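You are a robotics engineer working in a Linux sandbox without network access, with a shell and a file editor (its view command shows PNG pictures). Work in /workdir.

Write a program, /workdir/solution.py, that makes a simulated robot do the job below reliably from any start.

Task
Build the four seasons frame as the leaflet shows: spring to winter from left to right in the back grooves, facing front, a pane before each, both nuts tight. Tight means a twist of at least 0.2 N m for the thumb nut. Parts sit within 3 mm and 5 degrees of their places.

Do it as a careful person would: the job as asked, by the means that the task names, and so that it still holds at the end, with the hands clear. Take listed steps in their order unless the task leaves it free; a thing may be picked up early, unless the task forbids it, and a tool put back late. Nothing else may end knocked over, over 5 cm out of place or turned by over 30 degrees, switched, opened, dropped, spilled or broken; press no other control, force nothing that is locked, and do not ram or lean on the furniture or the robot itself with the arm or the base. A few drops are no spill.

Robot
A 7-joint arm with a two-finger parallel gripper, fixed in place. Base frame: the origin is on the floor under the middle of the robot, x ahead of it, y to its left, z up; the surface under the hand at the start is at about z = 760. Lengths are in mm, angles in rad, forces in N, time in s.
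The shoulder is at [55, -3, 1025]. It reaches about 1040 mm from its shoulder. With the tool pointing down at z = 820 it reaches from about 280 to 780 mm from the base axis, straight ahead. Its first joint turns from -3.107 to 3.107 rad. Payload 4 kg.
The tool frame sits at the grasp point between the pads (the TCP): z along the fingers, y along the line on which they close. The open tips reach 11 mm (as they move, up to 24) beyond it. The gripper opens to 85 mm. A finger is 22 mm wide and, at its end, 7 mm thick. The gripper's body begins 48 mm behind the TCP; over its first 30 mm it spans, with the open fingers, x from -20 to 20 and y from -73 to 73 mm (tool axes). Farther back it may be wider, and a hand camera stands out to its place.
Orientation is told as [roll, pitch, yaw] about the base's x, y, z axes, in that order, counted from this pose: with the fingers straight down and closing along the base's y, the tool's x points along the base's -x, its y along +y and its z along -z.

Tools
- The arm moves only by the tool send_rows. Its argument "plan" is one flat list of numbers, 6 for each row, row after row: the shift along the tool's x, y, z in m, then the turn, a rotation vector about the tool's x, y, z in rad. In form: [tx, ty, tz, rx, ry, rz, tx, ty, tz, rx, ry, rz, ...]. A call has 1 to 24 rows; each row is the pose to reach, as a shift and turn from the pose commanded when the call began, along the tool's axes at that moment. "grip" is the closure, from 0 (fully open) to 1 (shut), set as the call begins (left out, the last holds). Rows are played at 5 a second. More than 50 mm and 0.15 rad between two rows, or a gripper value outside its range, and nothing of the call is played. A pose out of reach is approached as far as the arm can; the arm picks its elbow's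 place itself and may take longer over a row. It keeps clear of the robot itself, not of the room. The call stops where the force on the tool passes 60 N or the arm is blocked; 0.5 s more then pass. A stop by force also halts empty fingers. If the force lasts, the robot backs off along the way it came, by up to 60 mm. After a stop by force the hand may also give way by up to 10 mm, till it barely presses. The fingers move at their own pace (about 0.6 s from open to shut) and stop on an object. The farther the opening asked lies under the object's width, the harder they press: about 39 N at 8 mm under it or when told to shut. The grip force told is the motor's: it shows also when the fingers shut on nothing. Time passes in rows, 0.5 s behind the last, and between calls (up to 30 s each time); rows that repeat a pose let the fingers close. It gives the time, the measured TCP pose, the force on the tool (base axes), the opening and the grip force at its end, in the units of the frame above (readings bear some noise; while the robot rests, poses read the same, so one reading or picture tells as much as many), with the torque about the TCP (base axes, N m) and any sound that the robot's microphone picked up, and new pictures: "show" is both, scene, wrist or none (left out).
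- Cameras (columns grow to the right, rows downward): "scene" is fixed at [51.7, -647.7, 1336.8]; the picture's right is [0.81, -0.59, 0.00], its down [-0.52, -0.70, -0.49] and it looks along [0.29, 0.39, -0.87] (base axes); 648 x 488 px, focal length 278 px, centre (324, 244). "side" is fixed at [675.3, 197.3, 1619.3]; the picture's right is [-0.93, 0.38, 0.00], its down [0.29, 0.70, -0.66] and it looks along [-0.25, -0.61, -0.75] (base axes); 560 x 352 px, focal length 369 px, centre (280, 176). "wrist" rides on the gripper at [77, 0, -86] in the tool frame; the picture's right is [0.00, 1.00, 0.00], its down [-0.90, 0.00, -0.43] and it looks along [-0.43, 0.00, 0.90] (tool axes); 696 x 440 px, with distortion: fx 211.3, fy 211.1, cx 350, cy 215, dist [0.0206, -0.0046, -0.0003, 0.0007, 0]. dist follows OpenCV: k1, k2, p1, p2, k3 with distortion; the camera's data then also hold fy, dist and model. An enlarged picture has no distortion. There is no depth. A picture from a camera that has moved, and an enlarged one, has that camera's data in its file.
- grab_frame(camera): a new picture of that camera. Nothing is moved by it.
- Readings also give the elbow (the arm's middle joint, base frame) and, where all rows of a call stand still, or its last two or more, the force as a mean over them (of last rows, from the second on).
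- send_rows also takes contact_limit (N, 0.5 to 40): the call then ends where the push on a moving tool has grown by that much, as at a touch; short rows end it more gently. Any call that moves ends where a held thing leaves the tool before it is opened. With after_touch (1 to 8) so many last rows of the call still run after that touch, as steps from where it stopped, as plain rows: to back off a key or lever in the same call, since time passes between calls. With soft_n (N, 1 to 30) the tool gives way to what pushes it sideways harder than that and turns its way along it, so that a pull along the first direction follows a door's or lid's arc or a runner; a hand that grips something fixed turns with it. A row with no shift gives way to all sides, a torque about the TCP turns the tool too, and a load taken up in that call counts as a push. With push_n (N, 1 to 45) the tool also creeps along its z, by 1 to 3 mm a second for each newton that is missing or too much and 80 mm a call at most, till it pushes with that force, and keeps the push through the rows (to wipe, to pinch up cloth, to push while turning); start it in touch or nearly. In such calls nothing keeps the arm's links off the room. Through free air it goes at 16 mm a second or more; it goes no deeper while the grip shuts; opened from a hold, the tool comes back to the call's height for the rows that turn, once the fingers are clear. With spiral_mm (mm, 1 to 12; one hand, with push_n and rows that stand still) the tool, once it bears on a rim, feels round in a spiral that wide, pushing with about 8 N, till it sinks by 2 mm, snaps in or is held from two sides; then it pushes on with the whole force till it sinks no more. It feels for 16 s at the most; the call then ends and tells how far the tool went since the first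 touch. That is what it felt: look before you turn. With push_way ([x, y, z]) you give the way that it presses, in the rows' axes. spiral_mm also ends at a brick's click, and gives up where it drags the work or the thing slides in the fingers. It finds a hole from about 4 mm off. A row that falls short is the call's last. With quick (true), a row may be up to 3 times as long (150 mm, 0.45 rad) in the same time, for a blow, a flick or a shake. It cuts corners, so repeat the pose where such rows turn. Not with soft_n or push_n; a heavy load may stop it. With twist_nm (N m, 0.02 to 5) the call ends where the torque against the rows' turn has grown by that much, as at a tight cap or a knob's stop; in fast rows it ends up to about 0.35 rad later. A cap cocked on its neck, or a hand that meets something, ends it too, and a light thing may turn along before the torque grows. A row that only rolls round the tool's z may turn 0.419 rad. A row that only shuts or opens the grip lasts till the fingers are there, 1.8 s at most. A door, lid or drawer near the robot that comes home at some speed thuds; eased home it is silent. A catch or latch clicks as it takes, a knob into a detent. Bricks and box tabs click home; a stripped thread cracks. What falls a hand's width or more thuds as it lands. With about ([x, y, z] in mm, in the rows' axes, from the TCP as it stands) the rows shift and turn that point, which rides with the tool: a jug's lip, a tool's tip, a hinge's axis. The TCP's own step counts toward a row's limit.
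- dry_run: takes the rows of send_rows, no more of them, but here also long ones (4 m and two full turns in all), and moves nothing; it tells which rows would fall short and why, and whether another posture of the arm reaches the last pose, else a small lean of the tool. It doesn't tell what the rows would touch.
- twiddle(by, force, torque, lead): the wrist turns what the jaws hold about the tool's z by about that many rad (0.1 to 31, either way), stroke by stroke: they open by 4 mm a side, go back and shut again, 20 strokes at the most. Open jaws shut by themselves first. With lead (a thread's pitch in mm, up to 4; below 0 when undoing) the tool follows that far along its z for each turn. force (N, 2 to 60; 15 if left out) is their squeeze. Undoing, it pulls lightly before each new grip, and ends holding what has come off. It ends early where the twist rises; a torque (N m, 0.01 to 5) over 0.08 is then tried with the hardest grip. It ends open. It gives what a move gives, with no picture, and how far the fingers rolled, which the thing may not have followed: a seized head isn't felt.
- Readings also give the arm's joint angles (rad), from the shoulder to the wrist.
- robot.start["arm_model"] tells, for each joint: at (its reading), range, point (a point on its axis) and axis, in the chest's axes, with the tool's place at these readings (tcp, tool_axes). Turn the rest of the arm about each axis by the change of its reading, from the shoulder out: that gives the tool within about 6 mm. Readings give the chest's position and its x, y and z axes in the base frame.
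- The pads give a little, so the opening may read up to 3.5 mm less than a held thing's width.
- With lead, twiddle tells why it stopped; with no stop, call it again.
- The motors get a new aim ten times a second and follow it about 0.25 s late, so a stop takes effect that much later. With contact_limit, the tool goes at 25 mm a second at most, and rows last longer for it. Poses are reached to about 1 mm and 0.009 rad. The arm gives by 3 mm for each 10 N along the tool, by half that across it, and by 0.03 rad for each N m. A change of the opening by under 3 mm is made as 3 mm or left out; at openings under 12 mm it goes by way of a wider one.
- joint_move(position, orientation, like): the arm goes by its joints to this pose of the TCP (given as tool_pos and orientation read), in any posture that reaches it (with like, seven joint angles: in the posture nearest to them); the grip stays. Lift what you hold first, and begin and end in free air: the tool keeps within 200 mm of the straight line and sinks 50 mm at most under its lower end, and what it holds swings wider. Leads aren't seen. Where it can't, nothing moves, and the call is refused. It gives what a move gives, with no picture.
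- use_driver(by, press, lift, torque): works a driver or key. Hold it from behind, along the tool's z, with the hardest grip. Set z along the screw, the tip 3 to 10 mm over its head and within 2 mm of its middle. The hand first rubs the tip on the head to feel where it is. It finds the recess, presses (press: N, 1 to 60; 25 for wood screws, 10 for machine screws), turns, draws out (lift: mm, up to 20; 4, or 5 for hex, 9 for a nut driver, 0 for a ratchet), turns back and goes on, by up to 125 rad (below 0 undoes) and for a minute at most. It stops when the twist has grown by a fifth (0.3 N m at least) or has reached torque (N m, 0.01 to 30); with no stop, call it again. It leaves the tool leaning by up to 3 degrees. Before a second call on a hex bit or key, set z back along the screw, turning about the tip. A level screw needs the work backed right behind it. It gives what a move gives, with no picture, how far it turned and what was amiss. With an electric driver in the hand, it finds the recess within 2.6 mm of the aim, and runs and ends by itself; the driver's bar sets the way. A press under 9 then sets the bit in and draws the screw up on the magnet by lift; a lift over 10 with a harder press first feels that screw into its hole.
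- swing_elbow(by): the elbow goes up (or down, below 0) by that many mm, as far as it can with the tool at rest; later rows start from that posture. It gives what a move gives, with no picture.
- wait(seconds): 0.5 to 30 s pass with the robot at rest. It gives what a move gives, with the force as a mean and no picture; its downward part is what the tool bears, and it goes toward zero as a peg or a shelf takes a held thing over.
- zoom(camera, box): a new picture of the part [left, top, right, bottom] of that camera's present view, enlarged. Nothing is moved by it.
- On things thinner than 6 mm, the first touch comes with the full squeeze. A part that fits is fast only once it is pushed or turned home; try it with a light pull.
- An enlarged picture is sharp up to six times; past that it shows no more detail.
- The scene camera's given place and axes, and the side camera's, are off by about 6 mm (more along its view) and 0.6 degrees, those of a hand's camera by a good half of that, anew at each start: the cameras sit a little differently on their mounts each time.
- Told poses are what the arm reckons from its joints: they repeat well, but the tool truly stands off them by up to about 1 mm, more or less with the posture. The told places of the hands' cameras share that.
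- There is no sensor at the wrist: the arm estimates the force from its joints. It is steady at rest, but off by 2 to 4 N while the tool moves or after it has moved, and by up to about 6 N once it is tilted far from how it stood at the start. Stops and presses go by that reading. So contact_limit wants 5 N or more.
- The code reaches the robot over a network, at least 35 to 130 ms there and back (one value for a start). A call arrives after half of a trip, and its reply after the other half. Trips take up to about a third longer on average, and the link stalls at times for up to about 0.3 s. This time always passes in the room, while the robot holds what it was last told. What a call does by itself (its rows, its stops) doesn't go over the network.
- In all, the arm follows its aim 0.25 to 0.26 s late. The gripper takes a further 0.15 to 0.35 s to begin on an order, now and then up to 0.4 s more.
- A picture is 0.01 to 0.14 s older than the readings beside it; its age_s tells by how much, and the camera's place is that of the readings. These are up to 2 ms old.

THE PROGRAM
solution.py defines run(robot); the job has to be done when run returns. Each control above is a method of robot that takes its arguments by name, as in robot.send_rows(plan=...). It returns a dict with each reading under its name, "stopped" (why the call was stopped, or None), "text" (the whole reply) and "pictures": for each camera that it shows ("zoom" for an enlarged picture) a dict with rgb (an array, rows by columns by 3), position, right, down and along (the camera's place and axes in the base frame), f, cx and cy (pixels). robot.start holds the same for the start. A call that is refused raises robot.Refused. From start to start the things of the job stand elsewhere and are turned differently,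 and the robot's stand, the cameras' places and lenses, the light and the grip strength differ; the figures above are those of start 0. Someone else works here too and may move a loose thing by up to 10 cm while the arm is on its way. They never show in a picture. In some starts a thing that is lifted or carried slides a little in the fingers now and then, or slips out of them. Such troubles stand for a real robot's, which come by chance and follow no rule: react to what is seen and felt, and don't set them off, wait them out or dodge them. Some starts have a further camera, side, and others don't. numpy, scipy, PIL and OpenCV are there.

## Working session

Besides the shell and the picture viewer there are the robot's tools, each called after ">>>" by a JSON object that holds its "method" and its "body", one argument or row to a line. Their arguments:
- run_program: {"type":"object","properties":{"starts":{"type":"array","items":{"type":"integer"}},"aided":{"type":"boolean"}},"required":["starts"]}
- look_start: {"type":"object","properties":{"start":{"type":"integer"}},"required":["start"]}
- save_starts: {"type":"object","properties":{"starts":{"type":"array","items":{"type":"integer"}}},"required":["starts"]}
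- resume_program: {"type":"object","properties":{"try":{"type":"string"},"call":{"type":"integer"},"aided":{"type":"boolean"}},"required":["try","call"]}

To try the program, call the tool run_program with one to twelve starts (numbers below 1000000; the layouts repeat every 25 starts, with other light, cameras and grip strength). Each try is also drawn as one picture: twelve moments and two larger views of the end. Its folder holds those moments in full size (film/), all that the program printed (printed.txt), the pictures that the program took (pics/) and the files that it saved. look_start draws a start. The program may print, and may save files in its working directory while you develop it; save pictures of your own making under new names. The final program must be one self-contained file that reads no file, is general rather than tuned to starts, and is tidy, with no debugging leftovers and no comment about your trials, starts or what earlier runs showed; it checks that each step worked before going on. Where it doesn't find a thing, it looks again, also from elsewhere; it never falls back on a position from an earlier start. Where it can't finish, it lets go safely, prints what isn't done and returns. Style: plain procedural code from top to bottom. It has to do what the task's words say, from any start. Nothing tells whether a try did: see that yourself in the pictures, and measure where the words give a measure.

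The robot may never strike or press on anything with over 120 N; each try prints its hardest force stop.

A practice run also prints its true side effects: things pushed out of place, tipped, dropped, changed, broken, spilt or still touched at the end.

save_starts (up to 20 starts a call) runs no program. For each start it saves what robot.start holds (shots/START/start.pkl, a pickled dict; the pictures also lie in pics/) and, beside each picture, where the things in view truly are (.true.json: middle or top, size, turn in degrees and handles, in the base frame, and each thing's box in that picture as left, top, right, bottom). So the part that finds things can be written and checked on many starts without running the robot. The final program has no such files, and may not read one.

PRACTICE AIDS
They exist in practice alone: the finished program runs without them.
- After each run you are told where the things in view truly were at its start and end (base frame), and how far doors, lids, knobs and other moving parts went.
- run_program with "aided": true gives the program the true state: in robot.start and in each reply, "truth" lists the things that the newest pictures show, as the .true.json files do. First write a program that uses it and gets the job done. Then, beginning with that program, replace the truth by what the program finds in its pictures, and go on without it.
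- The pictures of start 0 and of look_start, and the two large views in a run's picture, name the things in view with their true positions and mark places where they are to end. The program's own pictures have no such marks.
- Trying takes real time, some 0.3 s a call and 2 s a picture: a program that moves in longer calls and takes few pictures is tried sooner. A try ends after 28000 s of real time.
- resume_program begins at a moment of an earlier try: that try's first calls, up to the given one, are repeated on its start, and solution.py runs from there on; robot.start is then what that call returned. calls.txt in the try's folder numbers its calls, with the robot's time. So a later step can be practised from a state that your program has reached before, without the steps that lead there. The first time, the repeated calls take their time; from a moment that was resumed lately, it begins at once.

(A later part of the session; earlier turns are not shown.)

>>> {"method": "run_program", "body": {
  "starts": [109,110,114,230,231,232,233,234,235,236,237,238],
  "aided": true
}}

```text
start 109: the program ran to its end; ended at 1022 s after 647 calls; force stops 0; side effects: none; picture: runs/027_start109/film.png
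truly, at the start (base frame, mm): frame post middle [176.0, -522.0, 821.0], turned -125.0 degrees; frame post middle [232.0, -561.0, 821.0], turned -125.0 degrees; frame post middle [287.0, -601.0, 821.0], turned -125.0 degrees; spring picture middle [584.0, -220.0, 811.0], turned -129.0 degrees; clear pane middle [541.0, -63.0, 811.0], turned -129.0 degrees; summer picture middle [481.0, -138.0, 811.0], turned -129.0 degrees; clear pane middle [592.0, -104.0, 811.0], turned -129.0 degrees; autumn picture middle [636.0, -261.0, 811.0], turned -129.0 degrees; clear pane middle [644.0, -145.0, 811.0], turned -129.0 degrees; winter picture middle [532.0, -179.0, 811.0], turned -129.0 degrees; clear pane middle [696.0, -186.0, 811.0], turned -129.0 degrees; top rail middle [137.0, -630.0, 781.0], turned -35.0 degrees; thumb nut middle [121.0, -465.0, 774.0], turned -125.0 degrees; thumb nut middle [85.0, -516.0, 774.0], turned -125.0 degrees; picture board middle [589.0, -163.0, 772.0], turned -129.0 degrees; frame base middle [399.0, -364.0, 824.0], turned -135.0 degrees
truly, at the end (base frame, mm): frame post middle [444.0, -320.0, 817.0], turned -135.0 degrees; frame post middle [400.0, -365.0, 817.0], turned -135.0 degrees; frame post middle [355.0, -409.0, 817.0], turned -135.0 degrees; spring picture middle [470.0, -300.0, 823.0], turned -136.0 degrees; clear pane middle [329.0, -429.0, 823.0], turned 45.0 degrees; summer picture middle [426.0, -345.0, 823.0], turned -134.0 degrees; clear pane middle [374.0, -383.0, 823.0], turned -135.0 degrees; autumn picture middle [380.0, -390.0, 823.0], turned -135.0 degrees; clear pane middle [419.0, -339.0, 823.0], turned 45.0 degrees; winter picture middle [336.0, -436.0, 823.0], turned -135.0 degrees; clear pane middle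 [463.0, -294.0, 823.0], turned -135.0 degrees; top rail middle [400.0, -364.0, 873.0], turned 45.0 degrees; thumb nut middle [491.0, -273.0, 890.0], turned 176.0 degrees; thumb nut middle [309.0, -456.0, 890.0], turned -178.0 degrees; frame base middle [400.0, -364.0, 824.0], turned -135.0 degrees; picture board middle [588.0, -162.0, 772.0], turned -129.0 degrees
The frame is built and both nuts are tight.

start 110: the program ran to its end; ended at 1180 s after 743 calls; force stops 0; side effects: none; picture: runs/027_start110/film.png
truly, at the start (base frame, mm): frame post middle [248.0, -561.0, 821.0], turned -126.0 degrees; frame post middle [303.0, -600.0, 821.0], turned -126.0 degrees; frame post middle [358.0, -640.0, 821.0], turned -126.0 degrees; spring picture middle [622.0, -242.0, 811.0], turned -137.0 degrees; clear pane middle [601.0, -80.0, 811.0], turned -137.0 degrees; summer picture middle [532.0, -146.0, 811.0], turned -137.0 degrees; clear pane middle [647.0, -128.0, 811.0], turned -137.0 degrees; autumn picture middle [668.0, -290.0, 811.0], turned -137.0 degrees; clear pane middle [692.0, -176.0, 811.0], turned -137.0 degrees; winter picture middle [577.0, -194.0, 811.0], turned -137.0 degrees; clear pane middle [737.0, -224.0, 811.0], turned -137.0 degrees; top rail middle [208.0, -668.0, 781.0], turned -36.0 degrees; thumb nut middle [176.0, -496.0, 774.0], turned -54.0 degrees; thumb nut middle [130.0, -529.0, 774.0], turned 129.0 degrees; frame base middle [435.0, -400.0, 824.0], turned -135.0 degrees; picture board middle [635.0, -186.0, 772.0], turned -137.0 degrees
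truly, at the end (base frame, mm): frame post middle [480.0, -355.0, 817.0], turned -137.0 degrees; frame post middle [435.0, -399.0, 817.0], turned 45.0 degrees; frame post middle [390.0, -445.0, 817.0], turned -135.0 degrees; spring picture middle [505.0, -336.0, 823.0], turned -135.0 degrees; clear pane middle [364.0, -464.0, 823.0], turned -135.0 degrees; summer picture middle [460.0, -380.0, 823.0], turned -135.0 degrees; clear pane middle [409.0, -419.0, 823.0], turned 45.0 degrees; autumn picture middle [417.0, -425.0, 823.0], turned -135.0 degrees; clear pane middle [454.0, -374.0, 823.0], turned 45.0 degrees; winter picture middle [371.0, -471.0, 823.0], turned -135.0 degrees; clear pane middle [500.0, -329.0, 823.0], turned -135.0 degrees; top rail middle [435.0, -400.0, 873.0], turned -135.0 degrees; thumb nut middle [344.0, -491.0, 890.0], turned -122.0 degrees; thumb nut middle [526.0, -309.0, 890.0], turned 87.0 degrees; frame base middle [435.0, -400.0, 824.0], turned -135.0 degrees; picture board middle [637.0, -187.0, 772.0], turned -136.0 degrees
The frame is built and both nuts are tight.

start 114: the program ran to its end; ended at 2053 s after 1357 calls; force stops 0; side effects: frame pane1 on the floor; picture: runs/027_start114/film.png
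truly, at the start (base frame, mm): frame post middle [144.0, -636.0, 821.0], turned -121.0 degrees; frame post middle [202.0, -671.0, 821.0], turned -121.0 degrees; frame post middle [261.0, -706.0, 821.0], turned -121.0 degrees; spring picture middle [524.0, -322.0, 811.0], turned -137.0 degrees; clear pane middle [504.0, -160.0, 811.0], turned -137.0 degrees; summer picture middle [434.0, -225.0, 811.0], turned -137.0 degrees; clear pane middle [549.0, -208.0, 811.0], turned -137.0 degrees; autumn picture middle [569.0, -370.0, 811.0], turned -137.0 degrees; clear pane middle [594.0, -256.0, 811.0], turned -137.0 degrees; winter picture middle [479.0, -273.0, 811.0], turned -137.0 degrees; clear pane middle [639.0, -304.0, 811.0], turned -137.0 degrees; top rail middle [113.0, -746.0, 781.0], turned -31.0 degrees; thumb nut middle [85.0, -583.0, 774.0], turned -121.0 degrees; thumb nut middle [53.0, -636.0, 774.0], turned -121.0 degrees; picture board middle [537.0, -265.0, 772.0], turned -137.0 degrees; water jug middle [856.0, -191.0, 865.0], turned 65.0 degrees
truly, at the end (base frame, mm): frame post middle [407.0, -425.0, 817.0], turned -136.0 degrees; frame post middle [361.0, -469.0, 817.0], turned -137.0 degrees; frame post middle [315.0, -513.0, 817.0], turned 43.0 degrees; spring picture middle [434.0, -407.0, 823.0], turned -136.0 degrees; clear pane middle [289.0, -532.0, 823.0], turned 42.0 degrees; summer picture middle [388.0, -450.0, 823.0], turned -136.0 degrees; clear pane middle [112.0, -523.0, 1.0], turned -144.0 degrees; autumn picture middle [338.0, -491.0, 869.0], turned -63.0 degrees; clear pane middle [594.0, -256.0, 811.0], turned -137.0 degrees; winter picture middle [335.0, -487.0, 823.0], turned -136.0 degrees; clear pane middle [639.0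, -304.0, 811.0], turned -137.0 degrees; top rail middle [113.0, -746.0, 781.0], turned -31.0 degrees; thumb nut middle [85.0, -583.0, 774.0], turned -121.0 degrees; thumb nut middle [53.0, -636.0, 774.0], turned -121.0 degrees; frame base middle [361.0, -469.0, 824.0], turned -136.0 degrees; picture board middle [538.0, -265.0, 772.0], turned -137.0 degrees
Stopped: gave up on a pane

start 230: the program ran to its end; ended at 1137 s after 700 calls; force stops 0; side effects: none; picture: runs/027_start230/film.png
truly, at the start (base frame, mm): frame post middle [219.0, -564.0, 821.0], turned -135.0 degrees; frame post middle [267.0, -612.0, 821.0], turned -135.0 degrees; frame post middle [315.0, -659.0, 821.0], turned -135.0 degrees; spring picture middle [580.0, -276.0, 811.0], turned -130.0 degrees; clear pane middle [540.0, -118.0, 811.0], turned -130.0 degrees; summer picture middle [479.0, -192.0, 811.0], turned -130.0 degrees; clear pane middle [591.0, -160.0, 811.0], turned -130.0 degrees; autumn picture middle [631.0, -318.0, 811.0], turned -130.0 degrees; clear pane middle [642.0, -202.0, 811.0], turned -130.0 degrees; winter picture middle [530.0, -234.0, 811.0], turned -130.0 degrees; clear pane middle [692.0, -245.0, 811.0], turned -130.0 degrees; top rail middle [163.0, -663.0, 781.0], turned -45.0 degrees; thumb nut middle [182.0, -505.0, 774.0], turned -71.0 degrees; thumb nut middle [152.0, -540.0, 774.0], turned -144.0 degrees; frame base middle [399.0, -435.0, 824.0], turned -135.0 degrees; picture board middle [586.0, -219.0, 772.0], turned -130.0 degrees
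truly, at the end (base frame, mm): frame post middle [444.0, -390.0, 817.0], turned -135.0 degrees; frame post middle [399.0, -435.0, 817.0], turned -136.0 degrees; frame post middle [355.0, -480.0, 817.0], turned -134.0 degrees; spring picture middle [470.0, -370.0, 823.0], turned -135.0 degrees; clear pane middle [329.0, -499.0, 823.0], turned -134.0 degrees; summer picture middle [425.0, -416.0, 823.0], turned -135.0 degrees; clear pane middle [373.0, -453.0, 823.0], turned -135.0 degrees; autumn picture middle [380.0, -460.0, 823.0], turned -135.0 degrees; clear pane middle [418.0, -409.0, 823.0], turned 46.0 degrees; winter picture middle [335.0, -506.0, 823.0], turned -135.0 degrees; clear pane middle [463.0, -365.0, 823.0], turned -135.0 degrees; top rail middle [399.0, -435.0, 873.0], turned -135.0 degrees; thumb nut middle [490.0, -344.0, 890.0], turned -30.0 degrees; thumb nut middle [308.0, -526.0, 890.0], turned 155.0 degrees; frame base middle [399.0, -435.0, 824.0], turned -135.0 degrees; picture board middle [583.0, -217.0, 772.0], turned -130.0 degrees
The frame is built and both nuts are tight.

start 231: the program ran to its end; ended at 1802 s after 1105 calls; force stops 0; side effects: none; picture: runs/027_start231/film.png
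truly, at the start (base frame, mm): frame post middle [273.0, -546.0, 821.0], turned -133.0 degrees; frame post middle [323.0, -593.0, 821.0], turned -133.0 degrees; frame post middle [372.0, -639.0, 821.0], turned -133.0 degrees; spring picture middle [631.0, -265.0, 811.0], turned -132.0 degrees; clear pane middle [598.0, -105.0, 811.0], turned -132.0 degrees; summer picture middle [533.0, -176.0, 811.0], turned -132.0 degrees; clear pane middle [647.0, -149.0, 811.0], turned -132.0 degrees; autumn picture middle [679.0, -309.0, 811.0], turned -132.0 degrees; clear pane middle [696.0, -194.0, 811.0], turned -132.0 degrees; winter picture middle [582.0, -220.0, 811.0], turned -132.0 degrees; clear pane middle [744.0, -238.0, 811.0], turned -132.0 degrees; top rail middle [219.0, -646.0, 781.0], turned -43.0 degrees; thumb nut middle [240.0, -444.0, 772.0], turned 150.0 degrees; thumb nut middle [169.0, -512.0, 774.0], turned -167.0 degrees; picture board middle [640.0, -208.0, 772.0], turned -132.0 degrees; frame base middle [435.0, -400.0, 824.0], turned -135.0 degrees
truly, at the end (base frame, mm): frame post middle [480.0, -355.0, 817.0], turned -135.0 degrees; frame post middle [435.0, -400.0, 817.0], turned -135.0 degrees; frame post middle [390.0, -444.0, 817.0], turned 45.0 degrees; spring picture middle [506.0, -336.0, 823.0], turned -134.0 degrees; clear pane middle [364.0, -463.0, 823.0], turned 45.0 degrees; summer picture middle [460.0, -380.0, 823.0], turned -135.0 degrees; clear pane middle [409.0, -419.0, 823.0], turned -135.0 degrees; autumn picture middle [415.0, -425.0, 823.0], turned -135.0 degrees; clear pane middle [453.0, -374.0, 823.0], turned -135.0 degrees; winter picture middle [370.0, -470.0, 823.0], turned -135.0 degrees; clear pane middle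 [498.0, -330.0, 823.0], turned -135.0 degrees; top rail middle [436.0, -400.0, 873.0], turned -135.0 degrees; thumb nut middle [526.0, -309.0, 890.0], turned 43.0 degrees; thumb nut middle [344.0, -491.0, 890.0], turned 151.0 degrees; frame base middle [435.0, -400.0, 824.0], turned -135.0 degrees; picture board middle [640.0, -208.0, 772.0], turned -132.0 degrees
The frame is built and both nuts are tight.

start 232: the program ran to its end; ended at 1108 s after 707 calls; force stops 0; side effects: none; picture: runs/027_start232/film.png
truly, at the start (base frame, mm): frame post middle [263.0, -482.0, 821.0], turned -141.0 degrees; frame post middle [306.0, -535.0, 821.0], turned -141.0 degrees; frame post middle [349.0, -588.0, 821.0], turned -141.0 degrees; spring picture middle [617.0, -180.0, 811.0], turned -142.0 degrees; clear pane middle [611.0, -17.0, 811.0], turned -142.0 degrees; summer picture middle [535.0, -76.0, 811.0], turned -142.0 degrees; clear pane middle [652.0, -68.0, 811.0], turned -142.0 degrees; autumn picture middle [659.0, -231.0, 811.0], turned -142.0 degrees; clear pane middle [693.0, -120.0, 811.0], turned -142.0 degrees; winter picture middle [576.0, -128.0, 811.0], turned -142.0 degrees; clear pane middle [734.0, -172.0, 811.0], turned -142.0 degrees; top rail middle [197.0, -575.0, 781.0], turned -51.0 degrees; thumb nut middle [247.0, -396.0, 774.0], turned 62.0 degrees; thumb nut middle [178.0, -451.0, 774.0], turned -141.0 degrees; frame base middle [435.0, -329.0, 824.0], turned -135.0 degrees; picture board middle [635.0, -125.0, 772.0], turned -142.0 degrees
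truly, at the end (base frame, mm): frame post middle [480.0, -284.0, 817.0], turned -135.0 degrees; frame post middle [435.0, -329.0, 817.0], turned -133.0 degrees; frame post middle [390.0, -374.0, 817.0], turned -136.0 degrees; spring picture middle [506.0, -264.0, 823.0], turned -135.0 degrees; clear pane middle [364.0, -393.0, 823.0], turned -136.0 degrees; summer picture middle [461.0, -309.0, 823.0], turned -135.0 degrees; autumn picture middle [416.0, -354.0, 823.0], turned -135.0 degrees; clear pane middle [453.0, -303.0, 823.0], turned 45.0 degrees; winter picture middle [371.0, -400.0, 823.0], turned -136.0 degrees; clear pane middle [499.0, -258.0, 823.0], turned -136.0 degrees; top rail middle [436.0, -329.0, 873.0], turned -135.0 degrees; thumb nut middle [526.0, -238.0, 890.0], turned 8.0 degrees; thumb nut middle [344.0, -420.0, 890.0], turned 117.0 degrees; frame base middle [435.0, -329.0, 824.0], turned -135.0 degrees; picture board middle [634.0, -125.0, 772.0], turned -141.0 degrees; milk jug middle [884.0, -311.0, 810.0], turned 145.0 degrees
The frame is built and both nuts are tight.

start 233: the program ran to its end; ended at 1335 s after 828 calls; force stops 0; side effects: none; picture: runs/027_start233/film.png
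truly, at the start (base frame, mm): frame post middle [200.0, -544.0, 821.0], turned -139.0 degrees; frame post middle [245.0, -595.0, 821.0], turned -139.0 degrees; frame post middle [290.0, -646.0, 821.0], turned -139.0 degrees; spring picture middle [550.0, -255.0, 811.0], turned -130.0 degrees; clear pane middle [510.0, -97.0, 811.0], turned -130.0 degrees; summer picture middle [448.0, -171.0, 811.0], turned -130.0 degrees; clear pane middle [560.0, -139.0, 811.0], turned -130.0 degrees; autumn picture middle [600.0, -297.0, 811.0], turned -130.0 degrees; clear pane middle [611.0, -181.0, 811.0], turned -130.0 degrees; winter picture middle [499.0, -213.0, 811.0], turned -130.0 degrees; clear pane middle [662.0, -224.0, 811.0], turned -130.0 degrees; top rail middle [137.0, -640.0, 781.0], turned -49.0 degrees; thumb nut middle [159.0, -476.0, 774.0], turned -139.0 degrees; thumb nut middle [113.0, -517.0, 774.0], turned -139.0 degrees; picture board middle [556.0, -198.0, 772.0], turned -130.0 degrees; frame base middle [364.0, -400.0, 824.0], turned -135.0 degrees
truly, at the end (base frame, mm): frame post middle [409.0, -355.0, 817.0], turned -135.0 degrees; frame post middle [365.0, -400.0, 817.0], turned -135.0 degrees; frame post middle [320.0, -445.0, 817.0], turned -135.0 degrees; spring picture middle [435.0, -336.0, 823.0], turned -134.0 degrees; clear pane middle [294.0, -464.0, 823.0], turned 45.0 degrees; summer picture middle [391.0, -380.0, 823.0], turned -135.0 degrees; clear pane middle [339.0, -418.0, 823.0], turned 45.0 degrees; autumn picture middle [346.0, -426.0, 823.0], turned -135.0 degrees; clear pane middle [383.0, -374.0, 823.0], turned -135.0 degrees; winter picture middle [300.0, -471.0, 823.0], turned -135.0 degrees; clear pane middle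 [429.0, -329.0, 823.0], turned -135.0 degrees; top rail middle [365.0, -400.0, 873.0], turned 45.0 degrees; thumb nut middle [455.0, -308.0, 890.0], turned 154.0 degrees; thumb nut middle [273.0, -491.0, 890.0], turned 164.0 degrees; frame base middle [364.0, -400.0, 824.0], turned -135.0 degrees; picture board middle [555.0, -198.0, 772.0], turned -130.0 degrees
The frame is built and both nuts are tight.

start 234: the program ran to its end; ended at 842 s after 512 calls; force stops 0; side effects: none; picture: runs/027_start234/film.png
truly, at the start (base frame, mm): frame post middle [176.0, -522.0, 821.0], turned -125.0 degrees; frame post middle [232.0, -561.0, 821.0], turned -125.0 degrees; frame post middle [287.0, -601.0, 821.0], turned -125.0 degrees; spring picture middle [584.0, -220.0, 811.0], turned -129.0 degrees; clear pane middle [541.0, -63.0, 811.0], turned -129.0 degrees; summer picture middle [481.0, -138.0, 811.0], turned -129.0 degrees; clear pane middle [592.0, -104.0, 811.0], turned -129.0 degrees; autumn picture middle [636.0, -261.0, 811.0], turned -129.0 degrees; clear pane middle [644.0, -145.0, 811.0], turned -129.0 degrees; winter picture middle [532.0, -179.0, 811.0], turned -129.0 degrees; clear pane middle [696.0, -186.0, 811.0], turned -129.0 degrees; top rail middle [137.0, -630.0, 781.0], turned -35.0 degrees; thumb nut middle [121.0, -465.0, 774.0], turned -125.0 degrees; thumb nut middle [85.0, -516.0, 774.0], turned -125.0 degrees; frame post board middle [169.0, -585.0, 772.0], turned -125.0 degrees; frame base middle [399.0, -364.0, 824.0], turned -135.0 degrees
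truly, at the end (base frame, mm): frame post middle [462.0, -303.0, 822.0], turned -133.0 degrees; frame post middle [330.0, -334.0, 772.0], turned 115.0 degrees; frame post middle [354.0, -409.0, 817.0], turned -135.0 degrees; spring picture middle [584.0, -220.0, 811.0], turned -129.0 degrees; clear pane middle [541.0, -62.0, 811.0], turned -129.0 degrees; summer picture middle [343.0, -306.0, 780.0], turned -151.0 degrees; clear pane middle [593.0, -104.0, 811.0], turned -129.0 degrees; autumn picture middle [636.0, -261.0, 811.0], turned -129.0 degrees; clear pane middle [644.0, -145.0, 811.0], turned -129.0 degrees; winter picture middle [533.0, -179.0, 811.0], turned -129.0 degrees; clear pane middle [696.0, -186.0, 811.0], turned -129.0 degrees; top rail middle [137.0, -630.0, 781.0], turned -35.0 degrees; thumb nut middle [121.0, -465.0, 774.0], turned -125.0 degrees; thumb nut middle [85.0, -516.0, 774.0], turned -125.0 degrees; frame base middle [399.0, -364.0, 824.0], turned -135.0 degrees; picture board middle [589.0, -162.0, 772.0], turned -129.0 degrees
Stopped: gave up on a picture

start 235: the program ran to its end; ended at 1225 s after 754 calls; force stops 0; side effects: none; picture: runs/027_start235/film.png
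truly, at the start (base frame, mm): frame post middle [248.0, -561.0, 821.0], turned -126.0 degrees; frame post middle [303.0, -600.0, 821.0], turned -126.0 degrees; frame post middle [358.0, -640.0, 821.0], turned -126.0 degrees; spring picture middle [622.0, -242.0, 811.0], turned -137.0 degrees; clear pane middle [601.0, -80.0, 811.0], turned -137.0 degrees; summer picture middle [532.0, -146.0, 811.0], turned -137.0 degrees; clear pane middle [647.0, -128.0, 811.0], turned -137.0 degrees; autumn picture middle [668.0, -290.0, 811.0], turned -137.0 degrees; clear pane middle [692.0, -176.0, 811.0], turned -137.0 degrees; winter picture middle [577.0, -194.0, 811.0], turned -137.0 degrees; clear pane middle [737.0, -224.0, 811.0], turned -137.0 degrees; top rail middle [208.0, -668.0, 781.0], turned -36.0 degrees; thumb nut middle [176.0, -496.0, 774.0], turned -54.0 degrees; thumb nut middle [130.0, -529.0, 774.0], turned 129.0 degrees; picture board middle [635.0, -186.0, 772.0], turned -137.0 degrees
truly, at the end (base frame, mm): frame post middle [479.0, -354.0, 817.0], turned 43.0 degrees; frame post middle [433.0, -399.0, 817.0], turned -135.0 degrees; frame post middle [387.0, -443.0, 817.0], turned -136.0 degrees; spring picture middle [505.0, -336.0, 823.0], turned -135.0 degrees; clear pane middle [361.0, -461.0, 823.0], turned -136.0 degrees; summer picture middle [459.0, -380.0, 823.0], turned -136.0 degrees; clear pane middle [406.0, -418.0, 823.0], turned -136.0 degrees; autumn picture middle [487.0, -399.0, 788.0], turned -44.0 degrees; clear pane middle [453.0, -373.0, 823.0], turned 44.0 degrees; winter picture middle [414.0, -425.0, 823.0], turned -136.0 degrees; clear pane middle [498.0, -329.0, 823.0], turned -136.0 degrees; top rail middle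 [434.0, -398.0, 873.0], turned -136.0 degrees; thumb nut middle [341.0, -488.0, 890.0], turned -154.0 degrees; thumb nut middle [526.0, -309.0, 890.0], turned 125.0 degrees; frame base middle [433.0, -398.0, 824.0], turned -136.0 degrees; picture board middle [637.0, -187.0, 772.0], turned -137.0 degrees
The frame is built and both nuts are tight.

start 236: the program ran to its end; ended at 1003 s after 642 calls; force stops 0; side effects: none; picture: runs/027_start236/film.png
truly, at the start (base frame, mm): frame post middle [331.0, -562.0, 821.0], turned -125.0 degrees; frame post middle [387.0, -601.0, 821.0], turned -125.0 degrees; frame post middle [443.0, -640.0, 821.0], turned -125.0 degrees; spring picture middle [696.0, -270.0, 811.0], turned -131.0 degrees; clear pane middle [658.0, -111.0, 811.0], turned -131.0 degrees; summer picture middle [595.0, -184.0, 811.0], turned -131.0 degrees; clear pane middle [708.0, -154.0, 811.0], turned -131.0 degrees; autumn picture middle [746.0, -313.0, 811.0], turned -131.0 degrees; clear pane middle [758.0, -197.0, 811.0], turned -131.0 degrees; winter picture middle [645.0, -227.0, 811.0], turned -131.0 degrees; clear pane middle [808.0, -240.0, 811.0], turned -131.0 degrees; top rail middle [293.0, -669.0, 781.0], turned -35.0 degrees; thumb nut middle [286.0, -515.0, 774.0], turned 58.0 degrees; thumb nut middle [243.0, -573.0, 774.0], turned -29.0 degrees; picture board middle [702.0, -213.0, 772.0], turned -131.0 degrees
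truly, at the end (base frame, mm): frame post middle [550.0, -355.0, 817.0], turned -135.0 degrees; frame post middle [506.0, -400.0, 817.0], turned -135.0 degrees; frame post middle [461.0, -445.0, 817.0], turned -134.0 degrees; spring picture middle [577.0, -336.0, 823.0], turned -135.0 degrees; clear pane middle [435.0, -463.0, 823.0], turned 44.0 degrees; summer picture middle [531.0, -380.0, 823.0], turned -135.0 degrees; clear pane middle [479.0, -419.0, 823.0], turned 45.0 degrees; autumn picture middle [486.0, -426.0, 823.0], turned -135.0 degrees; clear pane middle [524.0, -374.0, 823.0], turned -135.0 degrees; winter picture middle [442.0, -471.0, 823.0], turned -135.0 degrees; clear pane middle [570.0, -328.0, 823.0], turned -135.0 degrees; top rail middle [506.0, -400.0, 873.0], turned 45.0 degrees; thumb nut middle [597.0, -309.0, 890.0], turned 9.0 degrees; thumb nut middle [415.0, -491.0, 890.0], turned -65.0 degrees; frame base middle [506.0, -400.0, 824.0], turned -135.0 degrees; picture board middle [702.0, -213.0, 772.0], turned -131.0 degrees
The frame is built and both nuts are tight.

start 237: the program ran to its end; ended at 1269 s after 792 calls; force stops 0; side effects: none; picture: runs/027_start237/film.png
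truly, at the start (base frame, mm): frame post middle [255.0, -630.0, 821.0], turned -139.0 degrees; frame post middle [300.0, -681.0, 821.0], turned -139.0 degrees; frame post middle [345.0, -732.0, 821.0], turned -139.0 degrees; spring picture middle [602.0, -319.0, 811.0], turned -141.0 degrees; clear pane middle [593.0, -156.0, 811.0], turned -141.0 degrees; summer picture middle [519.0, -217.0, 811.0], turned -141.0 degrees; clear pane middle [635.0, -207.0, 811.0], turned -141.0 degrees; autumn picture middle [644.0, -370.0, 811.0], turned -141.0 degrees; clear pane middle [677.0, -258.0, 811.0], turned -141.0 degrees; winter picture middle [560.0, -268.0, 811.0], turned -141.0 degrees; clear pane middle [718.0, -310.0, 811.0], turned -141.0 degrees; top rail middle [192.0, -726.0, 781.0], turned -49.0 degrees; thumb nut middle [250.0, -529.0, 766.0], turned 140.0 degrees; thumb nut middle [210.0, -606.0, 774.0], turned 28.0 degrees; picture board middle [619.0, -264.0, 772.0], turned -141.0 degrees; frame base middle [435.0, -470.0, 824.0], turned -135.0 degrees
truly, at the end (base frame, mm): frame post middle [480.0, -427.0, 817.0], turned -134.0 degrees; frame post middle [436.0, -472.0, 817.0], turned -134.0 degrees; frame post middle [392.0, -517.0, 817.0], turned -134.0 degrees; spring picture middle [507.0, -407.0, 823.0], turned -134.0 degrees; clear pane middle [366.0, -537.0, 823.0], turned 45.0 degrees; summer picture middle [462.0, -453.0, 823.0], turned -134.0 degrees; clear pane middle [411.0, -491.0, 823.0], turned -134.0 degrees; autumn picture middle [418.0, -498.0, 823.0], turned -134.0 degrees; clear pane middle [454.0, -445.0, 823.0], turned 46.0 degrees; winter picture middle [374.0, -543.0, 823.0], turned -134.0 degrees; clear pane middle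 [499.0, -400.0, 823.0], turned -134.0 degrees; top rail middle [437.0, -472.0, 873.0], turned -134.0 degrees; thumb nut middle [526.0, -380.0, 890.0], turned 153.0 degrees; thumb nut middle [347.0, -564.0, 890.0], turned -14.0 degrees; frame base middle [436.0, -472.0, 824.0], turned -134.0 degrees; picture board middle [621.0, -267.0, 772.0], turned -141.0 degrees
The frame is built and both nuts are tight.

start 238: the program ran to its end; ended at 1524 s after 857 calls; force stops 0; side effects: none; picture: runs/027_start238/film.png
truly, at the start (base frame, mm): frame post middle [255.0, -639.0, 821.0], turned -127.0 degrees; frame post middle [310.0, -680.0, 821.0], turned -127.0 degrees; frame post middle [364.0, -721.0, 821.0], turned -127.0 degrees; spring picture middle [611.0, -327.0, 811.0], turned -137.0 degrees; clear pane middle [592.0, -165.0, 811.0], turned -137.0 degrees; summer picture middle [521.0, -231.0, 811.0], turned -137.0 degrees; clear pane middle [637.0, -214.0, 811.0], turned -137.0 degrees; autumn picture middle [656.0, -376.0, 811.0], turned -137.0 degrees; clear pane middle [681.0, -262.0, 811.0], turned -137.0 degrees; winter picture middle [566.0, -279.0, 811.0], turned -137.0 degrees; clear pane middle [726.0, -310.0, 811.0], turned -137.0 degrees; top rail middle [213.0, -744.0, 781.0], turned -37.0 degrees; thumb nut middle [202.0, -580.0, 774.0], turned -127.0 degrees; thumb nut middle [183.0, -619.0, 774.0], turned 32.0 degrees; frame post board middle [246.0, -701.0, 772.0], turned -127.0 degrees; frame base middle [435.0, -470.0, 824.0], turned -135.0 degrees
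truly, at the end (base frame, mm): frame post middle [468.0, -316.0, 771.0], turned -141.0 degrees; frame post middle [310.0, -680.0, 821.0], turned -127.0 degrees; frame post middle [364.0, -721.0, 821.0], turned -127.0 degrees; spring picture middle [611.0, -327.0, 811.0], turned -137.0 degrees; clear pane middle [592.0, -165.0, 811.0], turned -137.0 degrees; summer picture middle [521.0, -231.0, 811.0], turned -137.0 degrees; clear pane middle [637.0, -214.0, 811.0], turned -137.0 degrees; autumn picture middle [656.0, -376.0, 811.0], turned -137.0 degrees; clear pane middle [681.0, -262.0, 811.0], turned -137.0 degrees; winter picture middle [566.0, -279.0, 811.0], turned -137.0 degrees; clear pane middle [726.0, -310.0, 811.0], turned -137.0 degrees; top rail middle [213.0, -744.0, 781.0], turned -37.0 degrees; thumb nut middle [202.0, -580.0, 774.0], turned -127.0 degrees; thumb nut middle [183.0, -619.0, 774.0], turned 32.0 degrees; travel book middle [170.0, -1037.0, 772.0], turned 52.0 degrees; poetry book middle [173.0, -1070.0, 793.0], turned 35.0 degrees
Stopped: gave up on a post
```

```bash
cd /workdir && wc -l dev/p*.py && ls runs | tail -15
```

```text
   58 dev/p0_head.py
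  413 dev/p1_vision.py
  108 dev/p1b_search.py
  234 dev/p2_motion.py
  422 dev/p3_find.py
  420 dev/p4_take.py
  301 dev/p5_job.py
 1956 total
026_start227
026_start228
026_start229
027_start109
027_start110
027_start114
027_start230
027_start231
027_start232
027_start233
027_start234
027_start235
027_start236
027_start237
027_start238
```

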